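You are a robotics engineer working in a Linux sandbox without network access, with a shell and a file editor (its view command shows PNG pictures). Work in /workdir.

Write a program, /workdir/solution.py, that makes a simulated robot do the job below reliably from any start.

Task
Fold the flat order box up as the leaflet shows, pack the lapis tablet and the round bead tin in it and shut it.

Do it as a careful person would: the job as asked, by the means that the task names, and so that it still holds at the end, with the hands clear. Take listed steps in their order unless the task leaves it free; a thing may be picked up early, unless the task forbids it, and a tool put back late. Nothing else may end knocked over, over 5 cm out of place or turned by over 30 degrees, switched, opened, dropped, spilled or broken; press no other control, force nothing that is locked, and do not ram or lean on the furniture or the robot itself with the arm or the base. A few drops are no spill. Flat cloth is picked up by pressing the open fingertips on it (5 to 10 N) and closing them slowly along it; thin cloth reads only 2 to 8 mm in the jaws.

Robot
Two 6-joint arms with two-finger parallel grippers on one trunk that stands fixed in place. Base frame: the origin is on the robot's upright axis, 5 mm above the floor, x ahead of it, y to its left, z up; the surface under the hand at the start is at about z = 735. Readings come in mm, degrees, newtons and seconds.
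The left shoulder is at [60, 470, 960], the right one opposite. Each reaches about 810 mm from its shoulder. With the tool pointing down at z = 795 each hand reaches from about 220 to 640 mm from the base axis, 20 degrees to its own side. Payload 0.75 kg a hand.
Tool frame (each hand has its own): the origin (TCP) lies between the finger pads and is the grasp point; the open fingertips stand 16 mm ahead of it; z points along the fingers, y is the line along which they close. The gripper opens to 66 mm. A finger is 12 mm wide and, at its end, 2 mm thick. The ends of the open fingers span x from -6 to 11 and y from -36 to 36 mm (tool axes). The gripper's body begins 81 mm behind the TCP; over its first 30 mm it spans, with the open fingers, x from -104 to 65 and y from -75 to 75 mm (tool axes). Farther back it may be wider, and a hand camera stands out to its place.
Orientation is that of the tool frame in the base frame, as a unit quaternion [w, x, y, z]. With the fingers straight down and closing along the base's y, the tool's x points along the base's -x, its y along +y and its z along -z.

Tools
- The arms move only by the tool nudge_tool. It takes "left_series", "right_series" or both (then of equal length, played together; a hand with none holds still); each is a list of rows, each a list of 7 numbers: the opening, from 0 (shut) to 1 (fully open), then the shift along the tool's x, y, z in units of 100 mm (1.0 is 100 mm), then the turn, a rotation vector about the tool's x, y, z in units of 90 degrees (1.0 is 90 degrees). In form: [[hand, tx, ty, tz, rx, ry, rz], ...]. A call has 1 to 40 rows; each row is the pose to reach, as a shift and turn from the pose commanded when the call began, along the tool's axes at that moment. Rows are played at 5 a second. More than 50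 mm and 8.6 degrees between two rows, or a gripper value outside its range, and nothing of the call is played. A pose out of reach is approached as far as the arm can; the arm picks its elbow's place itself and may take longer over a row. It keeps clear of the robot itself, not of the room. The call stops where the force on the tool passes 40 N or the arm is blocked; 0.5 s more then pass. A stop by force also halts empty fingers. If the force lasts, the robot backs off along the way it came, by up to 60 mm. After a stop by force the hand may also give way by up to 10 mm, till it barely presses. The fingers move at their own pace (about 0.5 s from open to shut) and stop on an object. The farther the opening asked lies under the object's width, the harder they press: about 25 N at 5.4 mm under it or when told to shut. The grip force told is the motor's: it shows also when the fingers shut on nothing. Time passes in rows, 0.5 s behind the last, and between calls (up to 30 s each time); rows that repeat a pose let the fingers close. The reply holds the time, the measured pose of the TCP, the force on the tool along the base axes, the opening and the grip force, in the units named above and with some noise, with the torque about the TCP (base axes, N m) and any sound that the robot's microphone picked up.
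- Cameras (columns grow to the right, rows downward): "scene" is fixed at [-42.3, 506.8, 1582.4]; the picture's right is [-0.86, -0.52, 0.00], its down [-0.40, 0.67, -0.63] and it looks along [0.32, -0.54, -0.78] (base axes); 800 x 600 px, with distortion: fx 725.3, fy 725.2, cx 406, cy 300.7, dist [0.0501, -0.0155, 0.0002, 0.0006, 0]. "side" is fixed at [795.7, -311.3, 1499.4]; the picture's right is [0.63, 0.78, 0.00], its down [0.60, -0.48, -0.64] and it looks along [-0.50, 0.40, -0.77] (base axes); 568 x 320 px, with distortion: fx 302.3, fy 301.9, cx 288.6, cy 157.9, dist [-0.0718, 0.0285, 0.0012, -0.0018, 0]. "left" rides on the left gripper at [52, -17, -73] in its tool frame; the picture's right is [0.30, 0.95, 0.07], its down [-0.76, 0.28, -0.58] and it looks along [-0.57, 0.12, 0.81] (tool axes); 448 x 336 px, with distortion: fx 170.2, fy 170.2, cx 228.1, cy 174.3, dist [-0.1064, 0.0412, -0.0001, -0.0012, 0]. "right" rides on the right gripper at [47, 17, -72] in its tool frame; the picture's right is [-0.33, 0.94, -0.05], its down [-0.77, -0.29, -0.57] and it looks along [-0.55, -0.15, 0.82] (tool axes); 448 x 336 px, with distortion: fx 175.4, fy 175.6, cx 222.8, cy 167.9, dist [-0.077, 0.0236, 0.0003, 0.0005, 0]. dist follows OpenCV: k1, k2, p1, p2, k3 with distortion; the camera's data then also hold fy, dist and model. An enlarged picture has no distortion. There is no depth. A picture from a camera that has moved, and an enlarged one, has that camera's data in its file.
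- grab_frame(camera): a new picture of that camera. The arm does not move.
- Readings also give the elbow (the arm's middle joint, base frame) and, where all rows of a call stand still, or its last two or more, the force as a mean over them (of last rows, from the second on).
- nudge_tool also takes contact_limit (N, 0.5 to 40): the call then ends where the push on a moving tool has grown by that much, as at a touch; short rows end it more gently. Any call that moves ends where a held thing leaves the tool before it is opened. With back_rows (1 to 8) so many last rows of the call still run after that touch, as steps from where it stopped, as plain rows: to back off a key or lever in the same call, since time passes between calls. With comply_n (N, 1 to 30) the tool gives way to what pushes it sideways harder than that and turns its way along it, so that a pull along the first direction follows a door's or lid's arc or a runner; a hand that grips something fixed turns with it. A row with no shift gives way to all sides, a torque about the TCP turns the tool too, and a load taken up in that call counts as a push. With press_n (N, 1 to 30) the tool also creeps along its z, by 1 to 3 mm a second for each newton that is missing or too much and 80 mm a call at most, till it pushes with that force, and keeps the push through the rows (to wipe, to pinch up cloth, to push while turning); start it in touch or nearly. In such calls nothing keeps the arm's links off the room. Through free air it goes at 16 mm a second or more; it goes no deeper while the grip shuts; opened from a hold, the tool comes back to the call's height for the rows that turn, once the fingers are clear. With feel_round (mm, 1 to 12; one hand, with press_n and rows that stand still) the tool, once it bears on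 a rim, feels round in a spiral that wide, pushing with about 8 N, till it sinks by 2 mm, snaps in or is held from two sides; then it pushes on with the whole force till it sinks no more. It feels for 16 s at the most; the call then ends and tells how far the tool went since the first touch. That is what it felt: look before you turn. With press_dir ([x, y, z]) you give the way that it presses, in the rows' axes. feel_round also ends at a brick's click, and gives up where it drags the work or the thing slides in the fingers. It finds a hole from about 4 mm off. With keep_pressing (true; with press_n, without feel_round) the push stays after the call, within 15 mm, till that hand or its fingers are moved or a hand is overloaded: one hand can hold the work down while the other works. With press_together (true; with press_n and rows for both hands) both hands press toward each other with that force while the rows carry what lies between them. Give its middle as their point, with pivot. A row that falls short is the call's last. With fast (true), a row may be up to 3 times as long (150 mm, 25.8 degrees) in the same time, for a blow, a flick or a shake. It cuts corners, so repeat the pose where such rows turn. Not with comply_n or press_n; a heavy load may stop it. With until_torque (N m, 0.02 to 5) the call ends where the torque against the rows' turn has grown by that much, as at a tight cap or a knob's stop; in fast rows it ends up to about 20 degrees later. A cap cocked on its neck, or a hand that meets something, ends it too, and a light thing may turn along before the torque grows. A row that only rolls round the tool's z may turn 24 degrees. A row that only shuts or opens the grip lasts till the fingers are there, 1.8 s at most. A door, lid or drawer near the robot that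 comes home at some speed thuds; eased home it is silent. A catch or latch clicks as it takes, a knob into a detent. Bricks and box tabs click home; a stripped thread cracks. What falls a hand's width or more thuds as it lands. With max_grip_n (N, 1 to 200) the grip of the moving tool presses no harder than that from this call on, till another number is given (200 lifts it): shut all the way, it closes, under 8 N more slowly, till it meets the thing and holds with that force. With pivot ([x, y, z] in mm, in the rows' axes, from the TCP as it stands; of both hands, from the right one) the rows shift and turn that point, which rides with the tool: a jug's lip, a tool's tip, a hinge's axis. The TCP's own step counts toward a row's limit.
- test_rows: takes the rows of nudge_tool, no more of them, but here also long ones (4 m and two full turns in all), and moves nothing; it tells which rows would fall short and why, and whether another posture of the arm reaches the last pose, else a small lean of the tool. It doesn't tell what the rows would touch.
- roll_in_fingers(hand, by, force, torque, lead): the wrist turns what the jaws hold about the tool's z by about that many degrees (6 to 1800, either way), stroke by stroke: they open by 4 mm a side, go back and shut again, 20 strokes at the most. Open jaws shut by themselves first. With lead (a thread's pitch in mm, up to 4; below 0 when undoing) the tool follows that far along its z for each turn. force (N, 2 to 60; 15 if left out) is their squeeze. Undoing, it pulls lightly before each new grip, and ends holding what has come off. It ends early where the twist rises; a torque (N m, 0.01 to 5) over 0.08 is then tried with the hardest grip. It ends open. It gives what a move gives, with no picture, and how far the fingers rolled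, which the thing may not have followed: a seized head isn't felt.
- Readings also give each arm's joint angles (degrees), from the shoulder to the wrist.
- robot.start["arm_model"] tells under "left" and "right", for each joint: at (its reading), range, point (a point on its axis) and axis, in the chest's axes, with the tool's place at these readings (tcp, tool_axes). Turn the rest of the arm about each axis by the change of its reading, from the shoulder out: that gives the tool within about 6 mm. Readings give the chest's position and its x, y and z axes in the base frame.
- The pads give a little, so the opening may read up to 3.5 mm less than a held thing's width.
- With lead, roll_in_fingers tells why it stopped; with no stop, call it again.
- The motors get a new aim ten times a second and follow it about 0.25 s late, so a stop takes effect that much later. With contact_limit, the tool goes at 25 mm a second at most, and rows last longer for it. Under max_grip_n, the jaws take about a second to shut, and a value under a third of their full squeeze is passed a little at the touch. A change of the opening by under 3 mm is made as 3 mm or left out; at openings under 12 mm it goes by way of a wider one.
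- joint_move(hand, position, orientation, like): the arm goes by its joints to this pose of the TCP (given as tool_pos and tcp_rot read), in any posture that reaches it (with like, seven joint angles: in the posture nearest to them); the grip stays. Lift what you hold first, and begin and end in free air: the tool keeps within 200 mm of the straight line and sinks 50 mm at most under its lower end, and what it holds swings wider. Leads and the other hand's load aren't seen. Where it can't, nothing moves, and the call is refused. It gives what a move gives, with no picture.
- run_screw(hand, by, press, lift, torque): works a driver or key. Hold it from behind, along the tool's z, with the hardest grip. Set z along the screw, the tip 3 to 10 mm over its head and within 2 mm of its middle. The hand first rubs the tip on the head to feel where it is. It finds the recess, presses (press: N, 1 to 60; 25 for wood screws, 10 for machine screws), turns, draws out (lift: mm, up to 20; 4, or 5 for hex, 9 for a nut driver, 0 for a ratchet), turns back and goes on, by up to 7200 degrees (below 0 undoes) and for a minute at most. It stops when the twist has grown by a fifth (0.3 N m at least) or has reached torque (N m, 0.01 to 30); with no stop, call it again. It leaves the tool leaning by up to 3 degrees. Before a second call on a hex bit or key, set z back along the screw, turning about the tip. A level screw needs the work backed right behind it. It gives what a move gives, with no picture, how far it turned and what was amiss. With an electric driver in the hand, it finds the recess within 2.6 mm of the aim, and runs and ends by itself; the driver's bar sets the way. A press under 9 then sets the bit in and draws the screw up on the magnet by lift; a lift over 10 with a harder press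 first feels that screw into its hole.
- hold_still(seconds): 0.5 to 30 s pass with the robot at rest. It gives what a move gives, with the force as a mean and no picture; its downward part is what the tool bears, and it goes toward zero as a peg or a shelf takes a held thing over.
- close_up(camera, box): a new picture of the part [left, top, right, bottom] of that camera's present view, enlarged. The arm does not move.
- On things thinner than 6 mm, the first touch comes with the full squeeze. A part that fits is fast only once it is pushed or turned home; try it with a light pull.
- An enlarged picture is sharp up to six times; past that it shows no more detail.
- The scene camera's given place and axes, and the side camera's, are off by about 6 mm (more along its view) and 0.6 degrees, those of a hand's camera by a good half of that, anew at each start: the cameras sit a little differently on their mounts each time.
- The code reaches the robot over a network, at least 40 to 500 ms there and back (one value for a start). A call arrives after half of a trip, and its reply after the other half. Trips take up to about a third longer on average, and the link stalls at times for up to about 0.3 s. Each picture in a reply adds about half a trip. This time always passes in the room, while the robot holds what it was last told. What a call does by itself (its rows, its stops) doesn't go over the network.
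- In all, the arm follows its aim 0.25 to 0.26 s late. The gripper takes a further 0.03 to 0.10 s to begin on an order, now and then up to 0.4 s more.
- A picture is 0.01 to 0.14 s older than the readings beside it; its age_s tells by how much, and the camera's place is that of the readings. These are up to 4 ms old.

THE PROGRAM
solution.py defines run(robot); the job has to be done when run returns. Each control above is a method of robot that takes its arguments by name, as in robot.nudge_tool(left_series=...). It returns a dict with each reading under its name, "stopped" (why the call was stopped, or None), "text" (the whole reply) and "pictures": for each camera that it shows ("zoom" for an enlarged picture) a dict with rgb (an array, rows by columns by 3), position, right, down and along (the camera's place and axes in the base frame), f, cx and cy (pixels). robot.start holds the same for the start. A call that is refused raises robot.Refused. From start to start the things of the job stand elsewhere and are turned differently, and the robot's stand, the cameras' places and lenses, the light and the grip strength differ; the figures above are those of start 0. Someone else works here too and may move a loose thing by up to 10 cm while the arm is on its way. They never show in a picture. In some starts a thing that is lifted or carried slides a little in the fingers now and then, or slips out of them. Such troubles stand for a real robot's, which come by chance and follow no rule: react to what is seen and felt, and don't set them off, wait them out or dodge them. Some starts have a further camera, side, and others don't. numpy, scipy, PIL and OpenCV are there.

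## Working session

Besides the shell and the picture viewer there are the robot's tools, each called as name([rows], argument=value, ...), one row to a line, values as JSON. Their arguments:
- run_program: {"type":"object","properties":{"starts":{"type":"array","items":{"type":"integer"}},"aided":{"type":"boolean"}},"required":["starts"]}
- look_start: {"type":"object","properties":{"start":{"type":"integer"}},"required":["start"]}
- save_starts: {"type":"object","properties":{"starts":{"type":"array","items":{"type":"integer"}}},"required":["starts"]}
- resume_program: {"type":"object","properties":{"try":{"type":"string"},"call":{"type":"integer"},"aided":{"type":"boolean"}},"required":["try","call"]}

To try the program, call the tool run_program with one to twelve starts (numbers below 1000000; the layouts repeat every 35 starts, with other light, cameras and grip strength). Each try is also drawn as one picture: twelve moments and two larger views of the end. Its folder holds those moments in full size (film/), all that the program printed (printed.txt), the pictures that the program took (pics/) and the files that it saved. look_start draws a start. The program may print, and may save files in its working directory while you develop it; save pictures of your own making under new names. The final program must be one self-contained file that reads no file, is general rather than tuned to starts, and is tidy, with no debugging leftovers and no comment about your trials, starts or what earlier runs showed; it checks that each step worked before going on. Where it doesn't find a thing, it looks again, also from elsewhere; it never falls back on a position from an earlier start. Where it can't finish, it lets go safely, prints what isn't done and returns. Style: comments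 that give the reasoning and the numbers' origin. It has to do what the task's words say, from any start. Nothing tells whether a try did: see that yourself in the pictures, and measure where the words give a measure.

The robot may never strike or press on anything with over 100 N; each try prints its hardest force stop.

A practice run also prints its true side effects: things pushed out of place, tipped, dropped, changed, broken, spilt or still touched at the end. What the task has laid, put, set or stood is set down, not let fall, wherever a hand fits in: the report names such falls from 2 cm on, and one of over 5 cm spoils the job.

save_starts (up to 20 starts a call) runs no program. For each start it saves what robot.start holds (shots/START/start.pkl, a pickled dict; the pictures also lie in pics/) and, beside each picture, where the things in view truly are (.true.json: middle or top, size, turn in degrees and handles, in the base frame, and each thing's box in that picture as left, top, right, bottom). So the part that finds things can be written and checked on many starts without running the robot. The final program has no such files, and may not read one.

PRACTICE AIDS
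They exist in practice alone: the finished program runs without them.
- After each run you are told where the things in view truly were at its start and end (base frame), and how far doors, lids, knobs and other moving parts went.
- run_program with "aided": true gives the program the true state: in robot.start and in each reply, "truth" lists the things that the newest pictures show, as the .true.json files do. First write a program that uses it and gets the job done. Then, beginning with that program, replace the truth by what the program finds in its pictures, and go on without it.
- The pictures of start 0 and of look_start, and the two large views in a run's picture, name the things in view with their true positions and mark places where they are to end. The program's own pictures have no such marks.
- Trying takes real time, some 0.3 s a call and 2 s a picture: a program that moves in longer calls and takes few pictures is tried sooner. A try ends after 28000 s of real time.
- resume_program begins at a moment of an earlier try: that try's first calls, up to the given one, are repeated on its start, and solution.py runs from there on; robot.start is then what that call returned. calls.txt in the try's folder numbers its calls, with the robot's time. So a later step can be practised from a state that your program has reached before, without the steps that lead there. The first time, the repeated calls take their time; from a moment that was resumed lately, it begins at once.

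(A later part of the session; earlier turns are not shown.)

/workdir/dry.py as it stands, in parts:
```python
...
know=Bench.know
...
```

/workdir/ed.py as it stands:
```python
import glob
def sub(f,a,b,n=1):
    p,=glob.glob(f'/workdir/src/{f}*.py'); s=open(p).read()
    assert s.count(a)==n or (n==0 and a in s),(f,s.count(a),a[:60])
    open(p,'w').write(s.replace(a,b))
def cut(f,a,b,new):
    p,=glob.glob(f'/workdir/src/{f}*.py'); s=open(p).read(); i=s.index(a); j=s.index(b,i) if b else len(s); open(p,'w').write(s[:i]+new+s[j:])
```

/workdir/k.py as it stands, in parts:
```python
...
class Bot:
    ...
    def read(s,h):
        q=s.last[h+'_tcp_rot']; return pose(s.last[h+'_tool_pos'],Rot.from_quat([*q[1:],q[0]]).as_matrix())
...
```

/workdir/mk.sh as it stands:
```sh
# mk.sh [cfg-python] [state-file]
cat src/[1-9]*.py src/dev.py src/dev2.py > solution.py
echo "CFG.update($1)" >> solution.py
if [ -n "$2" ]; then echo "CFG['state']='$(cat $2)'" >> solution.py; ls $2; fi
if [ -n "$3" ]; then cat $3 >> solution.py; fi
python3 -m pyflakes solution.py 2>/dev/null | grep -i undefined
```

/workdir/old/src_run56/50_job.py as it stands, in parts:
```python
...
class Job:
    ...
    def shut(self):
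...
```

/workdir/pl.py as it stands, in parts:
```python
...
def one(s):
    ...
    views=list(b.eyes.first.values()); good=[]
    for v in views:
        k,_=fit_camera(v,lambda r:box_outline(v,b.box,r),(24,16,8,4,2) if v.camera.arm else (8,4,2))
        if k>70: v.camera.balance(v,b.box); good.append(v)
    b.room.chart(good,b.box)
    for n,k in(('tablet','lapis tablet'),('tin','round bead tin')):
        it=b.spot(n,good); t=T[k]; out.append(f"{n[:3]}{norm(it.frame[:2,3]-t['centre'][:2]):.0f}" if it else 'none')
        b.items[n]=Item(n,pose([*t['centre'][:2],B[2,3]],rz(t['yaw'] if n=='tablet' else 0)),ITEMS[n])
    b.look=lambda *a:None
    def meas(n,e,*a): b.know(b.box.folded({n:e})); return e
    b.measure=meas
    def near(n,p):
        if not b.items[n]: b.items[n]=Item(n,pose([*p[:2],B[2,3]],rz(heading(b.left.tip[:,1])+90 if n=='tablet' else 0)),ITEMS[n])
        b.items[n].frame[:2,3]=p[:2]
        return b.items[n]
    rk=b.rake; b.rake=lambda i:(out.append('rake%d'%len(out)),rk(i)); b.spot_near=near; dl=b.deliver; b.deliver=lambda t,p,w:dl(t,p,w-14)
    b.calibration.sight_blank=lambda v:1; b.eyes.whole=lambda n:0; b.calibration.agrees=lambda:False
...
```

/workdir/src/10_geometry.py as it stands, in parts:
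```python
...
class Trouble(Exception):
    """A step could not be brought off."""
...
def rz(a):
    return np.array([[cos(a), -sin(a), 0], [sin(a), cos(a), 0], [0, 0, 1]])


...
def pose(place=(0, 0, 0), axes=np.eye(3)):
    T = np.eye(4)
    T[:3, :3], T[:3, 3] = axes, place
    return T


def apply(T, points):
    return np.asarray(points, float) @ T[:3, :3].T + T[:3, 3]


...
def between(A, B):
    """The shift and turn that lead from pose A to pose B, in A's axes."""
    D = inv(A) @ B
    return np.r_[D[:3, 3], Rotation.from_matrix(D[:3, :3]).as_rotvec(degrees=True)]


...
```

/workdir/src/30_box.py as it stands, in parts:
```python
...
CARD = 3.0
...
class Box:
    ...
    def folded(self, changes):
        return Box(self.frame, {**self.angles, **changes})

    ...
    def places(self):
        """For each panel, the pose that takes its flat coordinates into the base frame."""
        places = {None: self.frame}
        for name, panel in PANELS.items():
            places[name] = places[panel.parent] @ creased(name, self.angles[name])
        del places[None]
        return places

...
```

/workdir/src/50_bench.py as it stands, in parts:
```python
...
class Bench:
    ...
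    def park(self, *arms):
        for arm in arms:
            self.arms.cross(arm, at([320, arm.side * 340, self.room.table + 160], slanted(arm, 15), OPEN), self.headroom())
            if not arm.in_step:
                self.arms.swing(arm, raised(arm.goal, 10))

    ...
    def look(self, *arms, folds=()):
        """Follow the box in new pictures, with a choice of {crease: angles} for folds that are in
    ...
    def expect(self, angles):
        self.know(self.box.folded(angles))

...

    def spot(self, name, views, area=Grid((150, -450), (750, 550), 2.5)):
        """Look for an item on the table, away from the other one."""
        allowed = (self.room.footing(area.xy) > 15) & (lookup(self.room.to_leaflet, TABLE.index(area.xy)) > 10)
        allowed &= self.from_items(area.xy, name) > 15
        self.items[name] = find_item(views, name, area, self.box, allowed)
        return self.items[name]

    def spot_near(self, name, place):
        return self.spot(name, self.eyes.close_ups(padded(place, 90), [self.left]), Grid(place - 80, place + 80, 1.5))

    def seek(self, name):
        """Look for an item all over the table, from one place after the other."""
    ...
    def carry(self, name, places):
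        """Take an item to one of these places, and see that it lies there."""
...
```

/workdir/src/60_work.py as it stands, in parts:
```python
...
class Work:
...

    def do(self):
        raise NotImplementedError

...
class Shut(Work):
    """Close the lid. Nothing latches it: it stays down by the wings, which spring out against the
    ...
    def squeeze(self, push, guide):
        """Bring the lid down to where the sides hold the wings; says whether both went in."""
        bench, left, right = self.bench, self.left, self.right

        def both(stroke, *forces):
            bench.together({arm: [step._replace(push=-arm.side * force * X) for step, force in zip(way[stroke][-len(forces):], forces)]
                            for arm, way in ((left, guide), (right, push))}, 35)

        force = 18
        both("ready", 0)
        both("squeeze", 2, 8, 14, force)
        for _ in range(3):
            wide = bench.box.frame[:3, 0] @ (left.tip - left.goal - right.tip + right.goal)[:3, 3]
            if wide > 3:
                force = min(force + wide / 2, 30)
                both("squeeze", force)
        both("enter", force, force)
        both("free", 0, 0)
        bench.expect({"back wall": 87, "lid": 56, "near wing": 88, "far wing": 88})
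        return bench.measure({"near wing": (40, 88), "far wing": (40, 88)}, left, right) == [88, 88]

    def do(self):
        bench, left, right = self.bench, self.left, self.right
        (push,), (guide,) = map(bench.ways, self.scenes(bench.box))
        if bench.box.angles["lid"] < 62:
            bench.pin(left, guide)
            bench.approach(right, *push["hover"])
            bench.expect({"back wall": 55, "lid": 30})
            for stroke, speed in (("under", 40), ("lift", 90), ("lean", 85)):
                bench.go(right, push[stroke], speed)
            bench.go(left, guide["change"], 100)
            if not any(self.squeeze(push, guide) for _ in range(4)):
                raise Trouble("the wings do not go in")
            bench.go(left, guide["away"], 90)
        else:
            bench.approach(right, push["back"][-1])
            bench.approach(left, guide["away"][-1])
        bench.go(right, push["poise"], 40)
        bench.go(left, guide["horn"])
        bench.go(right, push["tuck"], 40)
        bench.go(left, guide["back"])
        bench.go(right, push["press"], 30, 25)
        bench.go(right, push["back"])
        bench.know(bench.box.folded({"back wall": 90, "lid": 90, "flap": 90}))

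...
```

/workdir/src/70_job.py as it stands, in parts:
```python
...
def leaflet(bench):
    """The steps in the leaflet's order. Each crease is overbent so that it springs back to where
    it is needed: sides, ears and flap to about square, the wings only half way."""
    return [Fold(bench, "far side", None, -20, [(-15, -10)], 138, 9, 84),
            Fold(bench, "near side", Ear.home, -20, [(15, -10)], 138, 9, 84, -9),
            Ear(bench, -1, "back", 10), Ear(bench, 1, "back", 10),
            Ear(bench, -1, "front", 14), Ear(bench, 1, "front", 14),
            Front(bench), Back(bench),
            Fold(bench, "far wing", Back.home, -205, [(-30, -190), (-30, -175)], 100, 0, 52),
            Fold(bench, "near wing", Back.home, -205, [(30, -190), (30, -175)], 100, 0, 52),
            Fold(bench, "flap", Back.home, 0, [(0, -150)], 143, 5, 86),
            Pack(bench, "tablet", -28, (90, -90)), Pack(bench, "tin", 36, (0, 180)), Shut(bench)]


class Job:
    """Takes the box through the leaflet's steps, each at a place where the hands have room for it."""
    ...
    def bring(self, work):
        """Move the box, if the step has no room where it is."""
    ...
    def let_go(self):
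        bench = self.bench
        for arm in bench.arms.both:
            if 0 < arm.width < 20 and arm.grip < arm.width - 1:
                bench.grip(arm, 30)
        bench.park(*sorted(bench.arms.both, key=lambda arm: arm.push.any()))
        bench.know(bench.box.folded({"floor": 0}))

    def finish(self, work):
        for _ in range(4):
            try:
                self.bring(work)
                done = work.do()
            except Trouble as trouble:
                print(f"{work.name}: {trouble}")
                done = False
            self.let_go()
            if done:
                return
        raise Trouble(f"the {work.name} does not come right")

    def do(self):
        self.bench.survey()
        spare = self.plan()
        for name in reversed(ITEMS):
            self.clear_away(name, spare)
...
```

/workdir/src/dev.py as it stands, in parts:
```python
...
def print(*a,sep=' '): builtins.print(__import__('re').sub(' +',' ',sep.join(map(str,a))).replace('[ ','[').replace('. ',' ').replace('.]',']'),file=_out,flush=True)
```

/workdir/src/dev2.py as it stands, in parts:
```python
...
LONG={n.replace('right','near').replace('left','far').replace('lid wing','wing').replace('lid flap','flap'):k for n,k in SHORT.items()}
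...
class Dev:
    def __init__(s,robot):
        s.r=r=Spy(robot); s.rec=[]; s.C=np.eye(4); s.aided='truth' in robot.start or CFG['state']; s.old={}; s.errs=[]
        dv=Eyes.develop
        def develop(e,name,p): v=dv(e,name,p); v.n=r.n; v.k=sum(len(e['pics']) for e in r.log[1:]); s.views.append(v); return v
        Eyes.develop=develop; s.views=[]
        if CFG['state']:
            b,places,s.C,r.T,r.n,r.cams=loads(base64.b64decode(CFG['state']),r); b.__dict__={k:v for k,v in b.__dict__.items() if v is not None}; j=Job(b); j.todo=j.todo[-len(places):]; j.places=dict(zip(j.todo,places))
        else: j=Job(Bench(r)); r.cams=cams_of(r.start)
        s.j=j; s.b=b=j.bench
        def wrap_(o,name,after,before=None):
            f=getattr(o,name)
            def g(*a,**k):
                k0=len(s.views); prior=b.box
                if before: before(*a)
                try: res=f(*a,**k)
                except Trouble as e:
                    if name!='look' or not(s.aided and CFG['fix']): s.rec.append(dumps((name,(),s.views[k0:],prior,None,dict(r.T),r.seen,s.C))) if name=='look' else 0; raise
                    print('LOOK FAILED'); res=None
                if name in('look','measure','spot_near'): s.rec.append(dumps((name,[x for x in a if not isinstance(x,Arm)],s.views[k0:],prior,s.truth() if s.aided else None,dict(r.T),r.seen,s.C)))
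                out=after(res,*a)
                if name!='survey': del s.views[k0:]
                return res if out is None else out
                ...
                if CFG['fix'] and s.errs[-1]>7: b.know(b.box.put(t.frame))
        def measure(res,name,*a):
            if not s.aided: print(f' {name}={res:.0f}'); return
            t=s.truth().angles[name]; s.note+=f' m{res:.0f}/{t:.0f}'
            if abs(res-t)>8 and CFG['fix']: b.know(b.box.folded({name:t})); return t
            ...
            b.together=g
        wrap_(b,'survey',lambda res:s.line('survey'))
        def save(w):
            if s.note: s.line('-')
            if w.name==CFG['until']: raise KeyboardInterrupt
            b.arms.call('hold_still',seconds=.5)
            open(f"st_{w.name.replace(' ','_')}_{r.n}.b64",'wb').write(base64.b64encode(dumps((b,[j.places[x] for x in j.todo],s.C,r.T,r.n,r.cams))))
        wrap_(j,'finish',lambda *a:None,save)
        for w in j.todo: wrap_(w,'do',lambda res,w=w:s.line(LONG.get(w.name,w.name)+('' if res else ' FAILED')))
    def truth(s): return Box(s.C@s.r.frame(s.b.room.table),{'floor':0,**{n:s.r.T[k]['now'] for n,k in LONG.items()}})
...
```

```bash
cd /workdir && cat > e9.py <<'EOF'
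from ed import *
cut('60','        bench.know(bench.box.folded({"back wall": 90, "lid": 90, "flap": 90}))',None,'''        bench.expect({"back wall": 90, "lid": 90, "flap": 90})
        bench.park(left, right)

    def check(self, *arms):
        self.bench.look(self.left, self.right, folds={"back wall": range(10, 91, 10), "lid": range(0, 91, 6)})
        back, lid = (self.bench.box.angles[name] for name in ("back wall", "lid"))
        return back > 83 and back + lid > 174


class Pack(Work):
    """Lay both items on the floor of the box, at the place where it will be shut."""

    name, home = "packing", Shut.home
    seats = {"tablet": pose([-28, -5, CARD], rz(90)), "tin": pose([36, -5, CARD])}

    def scenes(self, box):
        return Shut(self.bench).scenes(box)

    def packed(self, name):
        item = self.bench.items[name] or self.bench.seek(name)
        return abs(between(self.bench.box.frame, item.frame)[:2]).max() < 60

    def do(self):
        for name, seat in self.seats.items():
            if not self.packed(name):
                self.bench.look()
                self.bench.carry(name, [self.bench.box.frame @ seat @ pose(axes=rz(turn)) for turn in (0, 180)])

    def check(self, *arms):
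        for name, seat in self.seats.items():
            if self.packed(name):
                self.bench.spot_near(name, apply(self.bench.box.frame, seat[:3, 3]))
        return all(map(self.packed, self.seats))


''')
sub('70','Pack(bench, "tablet", -28, (90, -90)), Pack(bench, "tin", 36, (0, 180)), Shut(bench)]','Pack(bench), Shut(bench)]')
cut('70','    def finish(','    def do(self):','''    def finish(self, work):
        """Do a step until it is seen to be done. Before each new try, stand back and look again."""
        for work.tries in range(5):
            try:
                if work.tries:
                    self.let_go()
                    if work.check(*self.bench.arms.both):
                        return
                self.bring(work)
                work.do()
                if work.check(work.arm):
                    return self.let_go()
            except Trouble as trouble:
                print(f"{work.name}: {trouble}")
        raise Trouble(f"the {work.name} does not come right")

''')
sub('70','bench.know(bench.box.folded({"floor": 0}))','bench.expect({"floor": 0})')
sub('dev2',"[x for x in a if not isinstance(x,Arm)],","[x for x in a if not isinstance(x,Arm)]+list(k.values()),")
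cut('dev2','        def measure(res,name','        def spot(','''            bad={n:v for n,v in t.angles.items() if n!='floor' and LONG[n] in r.seen and abs(v-b.box.angles[n])>22}
            if bad:
                s.note+=' !'+','.join(f'{LONG[n]}{b.box.angles[n]:.0f}/{v:.0f}' for n,v in bad.items())
                if CFG['fix']>1: b.expect(bad)
        def measure(res,folds,*a):
            if not s.aided: s.note+=' m'+','.join(f'{v:.0f}' for v in res); return
            t=[s.truth().angles[n] for n in folds]; s.note+=' m'+','.join(f'{v:.0f}/{w:.0f}' for v,w in zip(res,t))
            if len(t)==1 and abs(res[0]-t[0])>8 and CFG['fix']: b.expect(dict(zip(folds,t))); return t
''')
sub('dev2',"wrap_(w,'do',lambda res,w=w:","wrap_(w,'check',lambda res,*a,w=w:")
s=open('pl.py').read()
s=s.replace("b.look=lambda *a:None","b.look=lambda *a,**k:None").replace("def meas(n,e,*a): b.know(b.box.folded({n:e})); return e","def meas(f,*a): b.arms.clicks=b.box.angles['far front ear']>0; return [b.box.angles[n] for n in f]")
open('pl.py','w').write(s)
EOF
python3 e9.py; export OMP_NUM_THREADS=1 OPENBLAS_NUM_THREADS=1; bash mk.sh; time python3 dry.py 7; sed -n 1,144p src/10_geometry.py | grep -n "def between" -A6
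```

```text
pictures 219
40 survey: True2f0f23234101110002  | 99 Ls: m86  | 140 Rs: to[413 10]-0 m88  | 167 Rb: m90  | 194 Lb: m87  | 221 Rf: m90  | 248 Lf: m111  | 296 F:  | 324 Bk: m9  | 351 Lw: m58  | 391 Rw: to[403 131]-0 m58  | 418 Fl: m87  | 480 packing: to[398 114]15  | 521 Lid: m88,88  | end 0 s cpu 60 | 
76:def between(A, B):
77-    """The shift and turn that lead from pose A to pose B, in A's axes."""
78-    D = inv(A) @ B
79-    return np.r_[D[:3, 3], Rotation.from_matrix(D[:3, :3]).as_rotvec(degrees=True)]
80-
81-
82-def aim(along, closing):
real	1m2.545s
user	0m58.944s
sys	0m1.261s
```

```bash
cd /workdir && python3 - <<'EOF'
from ed import *
sub('dev2',"j=Job(b); j.todo","j=Job(b); places=places[:-2]+places[-1:] if CFG.get('drop') else places; j.todo")
EOF
ls runs | tail -5; ls runs/058_start7/*.b64 | xargs -n1 basename | tr '\n' ' '; bash mk.sh "film=['lid'],size=330" runs/058_start7/st_lid_600.b64
```

```text
057_start7
058_start17
058_start7
059_start17
060_start7
st_back_wall_379.b64 st_far_back_ear_219.b64 st_far_front_ear_285.b64 st_far_side_84.b64 st_far_wing_412.b64 st_flap_492.b64 st_front_wall_318.b64 st_lid_600.b64 st_near_back_ear_190.b64 st_near_front_ear_253.b64 st_near_side_140.b64 st_near_wing_461.b64 st_tablet_520.b64 st_tin_560.b64 runs/058_start7/st_lid_600.b64
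```

resume_program(try="058_start7", call=600, aided=true)

```text
start 7: the program ran to its end; ended at 880 s after 75 calls; force stops 0; side effects: none; picture: runs/061_start7/film.png
truly, at the start (base frame, mm): flat order box middle [391.0, -75.0, 736.0], turned 173.0 degrees; lapis tablet middle [486.0, 283.0, 742.0], turned 86.0 degrees; flat order box inside top [390.0, -76.0, 737.0], turned 173.0 degrees; round bead tin middle [370.0, 200.0, 743.0], turned 9.0 degrees; flat order box inner wall middle [410.0, 79.0, 736.0], turned to 0.0 degrees (shut 90.0, open 0.0); flat order box wall top middle [407.0, 52.0, 736.0], turned to -0.0 degrees (shut 90.0, open 0.0); flat order box front wall middle [403.0, 25.0, 736.0], turned to -0.0 degrees (shut 90.0, open 0.0); flat order box right front ear middle [299.0, 40.0, 736.0], turned to -0.0 degrees (shut 90.0, open 0.0); flat order box right back ear middle [273.0, -161.0, 736.0], turned to 0.0 degrees (shut 90.0, open 0.0); flat order box back wall middle [378.0, -175.0, 736.0], turned to -0.0 degrees (shut 90.0, open 0.0); flat order box right side middle [286.0, -61.0, 736.0], turned to -0.0 degrees (shut 90.0, open 0.0); flat order box left front ear middle [508.0, 14.0, 736.0], turned to -0.0 degrees (shut 90.0, open 0.0); flat order box right lid wing middle [271.0, -260.0, 736.0], turned to 0.0 degrees (shut 90.0, open 0.0); flat order box lid middle [366.0, -269.0, 736.0], turned to 0.0 degrees (shut 90.0, open 0.0); flat order box left back ear middle [483.0, -187.0, 736.0], turned to 0.0 degrees (shut 90.0, open 0.0); flat order box left side middle [495.0, -88.0, 736.0], turned to -0.0 degrees (shut 90.0, open 0.0)
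truly, at the end (base frame, mm): flat order box middle [399.0, 119.0, 736.0], turned -170.0 degrees; lapis tablet middle [372.0, 113.0, 745.0], turned 100.0 degrees; flat order box inside top [400.0, 118.0, 737.0], turned -170.0 degrees; round bead tin middle [437.0, 121.0, 746.0], turned 20.0 degrees; flat order box wall top middle [386.0, 192.0, 784.0], turned to 79.4 degrees (shut 90.0, open 0.0); flat order box front wall middle [386.0, 195.0, 760.0], turned to 89.5 degrees (shut 90.0, open 0.0); flat order box inner wall middle [387.0, 188.0, 761.0], turned to 99.6 degrees (shut 90.0, open 0.0); flat order box lid flap middle [388.0, 183.0, 760.0], turned to 86.6 degrees (shut 90.0, open 0.0); flat order box lid middle [401.0, 112.0, 782.0], turned to 94.1 degrees (shut 90.0, open 0.0); flat order box right side middle [319.0, 105.0, 760.0], turned to 89.5 degrees (shut 90.0, open 0.0); flat order box right lid wing middle [324.0, 101.0, 763.0], turned to 87.8 degrees (shut 90.0, open 0.0); flat order box left side middle [479.0, 134.0, 760.0], turned to 90.0 degrees (shut 90.0, open 0.0); flat order box left lid wing middle [477.0, 129.0, 763.0], turned to 87.8 degrees (shut 90.0, open 0.0); flat order box right back ear middle [358.0, 37.0, 760.0], turned to 89.4 degrees (shut 90.0, open 0.0); flat order box back wall middle [413.0, 43.0, 760.0], turned to 87.4 degrees (shut 90.0, open 0.0); flat order box left back ear middle [466.0, 57.0, 760.0], turned to 89.4 degrees (shut 90.0, open 0.0)
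truly, parts that move: flat order box inner wall turns from 90 (shut) to 0 (open) degrees: 0 at the start, 0 to 99.6 on the way, 99.6 at the end; flat order box wall top turns from 90 (shut) to 0 (open) degrees: -0 at the start, -0 to 79.4 on the way, 79.4 at the end; flat order box front wall turns from 90 (shut) to 0 (open) degrees: -0 at the start, -0 to 89.5 on the way, 89.5 at the end; flat order box right front ear turns from 90 (shut) to 0 (open) degrees: -0 at the start, -0 to 89.6 on the way, 89.6 at the end; flat order box right back ear turns from 90 (shut) to 0 (open) degrees: 0 at the start, 0 to 90 on the way, 89.4 at the end; flat order box back wall turns from 90 (shut) to 0 (open) degrees: -0 at the start, -0 to 90.5 on the way, 87.4 at the end; flat order box right side turns from 90 (shut) to 0 (open) degrees: -0 at the start, -0 to 89.7 on the way, 89.5 at the end; flat order box left front ear turns from 90 (shut) to 0 (open) degrees: -0 at the start, -0 to -0 on the way, -0 at the end
```

```bash
cd /workdir && cat runs/061_start7/out.txt
```

```text
 610 Rs90 Ls90 Rf90 Lf90 Rb86 Lb87 F90 T79 I100 Bk14 Rw48 Lw50 Fl86 [-2 -1 0] |l[1 76 51] e[-1 3 -3] w0 F[2 0 5]
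 621 [0 -1 0] |r[-52 -229 30] e[2 1 -1] w66 F[-4 -2 3]
 624 Rb89 Bk85 Lid8 [0 -1 0] |r[-52 -55 183] e[2 0 -2] w66 F[-5 -6 1]
 627 Bk90 Lid43 [0 -1 0] |r[-69 -10 120] e[3 0 -1] w66 F[-4 -10 0]
 630 Lb90 [0 0 0] |l[122 13 105] e[2 0 4] w0 F[-9 3 2]
 633 Lid33 [0 0 0] |l[121 -3 126] e[1 -1 7] w0 F[-2 0 -3] |r[-73 -29 134] e[0 0 0] w66 F[6 9 -1]
 636 Bk87 Rw116 Lw124 [2 2 -4] |l[65 -3 122] e[-11 -2 3] w0 F[16 -1 0] |r[-36 -25 132] e[10 -2 4] w66 F[-12 -12 2]
 639 Lb95 Lid60 Rw120 Lw115 Fl91 [1 0 -2] |l[64 23 82] e[-11 0 -1] w0 F[8 4 2] |r[-31 -1 107] e[16 -9 10] w66 F[-10 -11 8]
 642 Lid55 Rw87 Lw88 Fl87 [-6 4 -1] |l[132 18 87] e[1 -1 4] w0 F[-10 2 1] |r[-64 -3 109] e[3 1 2] w66 F[-5 -10 0]
 649 Lb89 [-6 4 -2] |l[24 98 73] e[1 1 3] w0 F[6 -1 -4]
 652 Bk90 Lid63 [-5 6 -2] |r[-62 9 83] e[1 2 2] w66 F[1 1 5]
 655 Fl115 [-5 6 -3] |l[23 58 60] e[1 -1 3] w0 F[-4 4 3]
 658 Lid71 Fl123 [-1 9 -4] |r[-62 11 70] e[5 3 14] w65 F[-6 -15 11]
 661 Lid78 Fl95 [-1 8 -4] |l[13 92 72] e[-1 0 2] w0 F[5 -3 -3]
 664 Lid91 Fl89 [-1 8 -4] |r[-66 8 42] e[1 1 2] w66 F[1 2 4]
 667 Bk87 Lid94 [-1 9 -4] |r[-66 -3 91] e[0 -1 1] w66 F[4 9 -4]
673 Lid: m88/87,88/88 
end 880 s cpu 6
```

View /workdir/runs/061_start7/film.png

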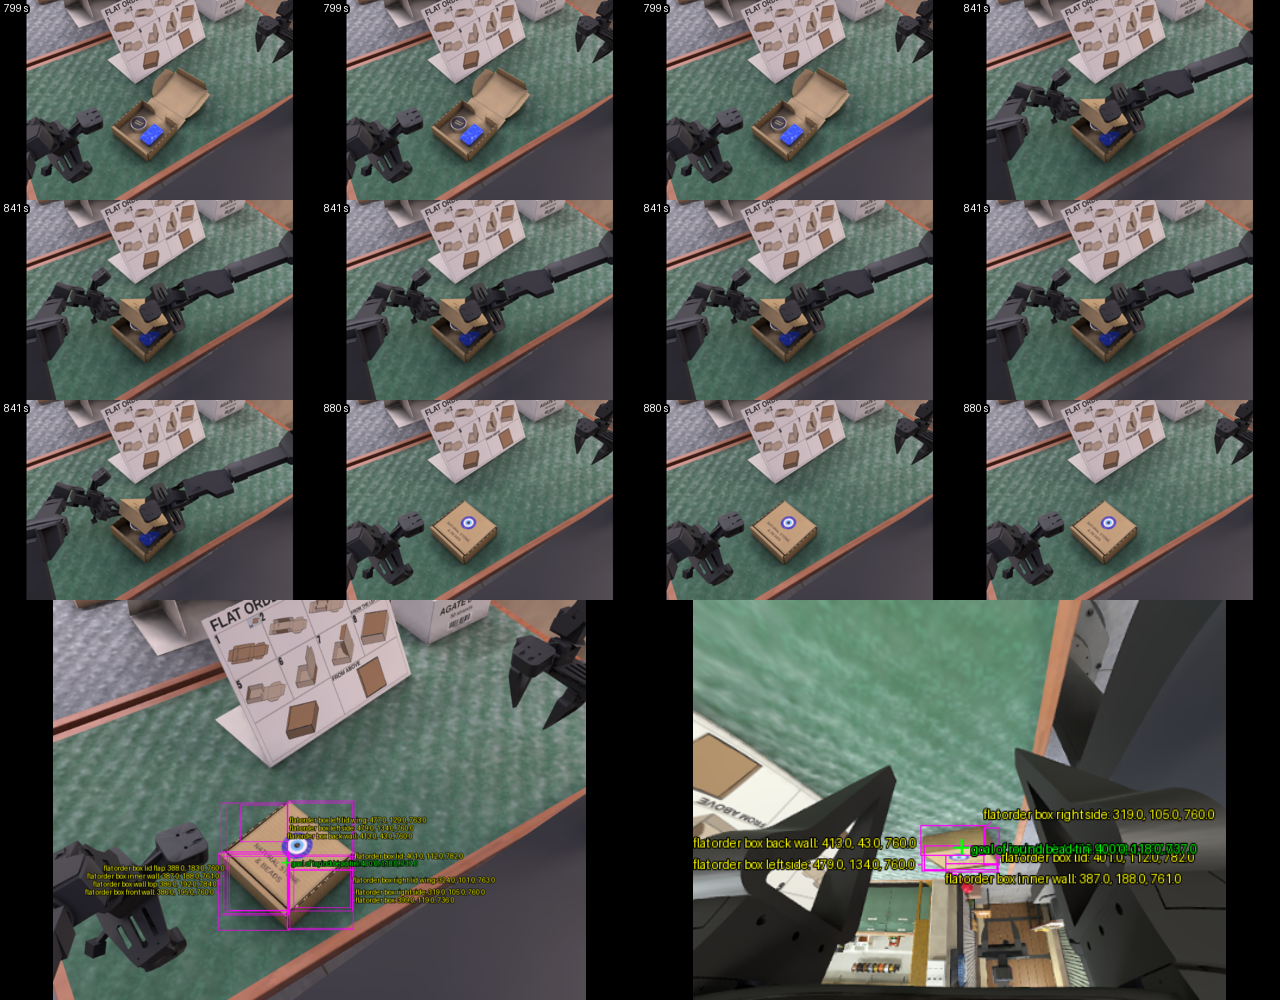

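```bash
cd /workdir && python3 - <<'EOF'
from ed import *
sub('60','''        force = 18
        both("ready", 0)
        both("squeeze", 2, 8, 14, force)''','''        force = 12
        both("ready", 0)
        both("squeeze", 2, 6, 10, force)''')
sub('60','''"far wing": 88})
''','''"far wing": 88})
        bench.look(left, right)
''')
EOF
export OMP_NUM_THREADS=1 OPENBLAS_NUM_THREADS=1; bash mk.sh; python3 dry.py 7
```

```text
pictures 223
40 survey: True2f0f23234101110002  | 99 Ls: m86  | 140 Rs: to[413 10]-0 m88  | 167 Rb: m90  | 194 Lb: m87  | 221 Rf: m90  | 248 Lf: m111  | 296 F:  | 324 Bk: m9  | 351 Lw: m58  | 391 Rw: to[403 131]-0 m58  | 418 Fl: m87  | 480 packing: to[398 114]15  | 525 Lid: m88,88  | end 0 s cpu 59 | 
```

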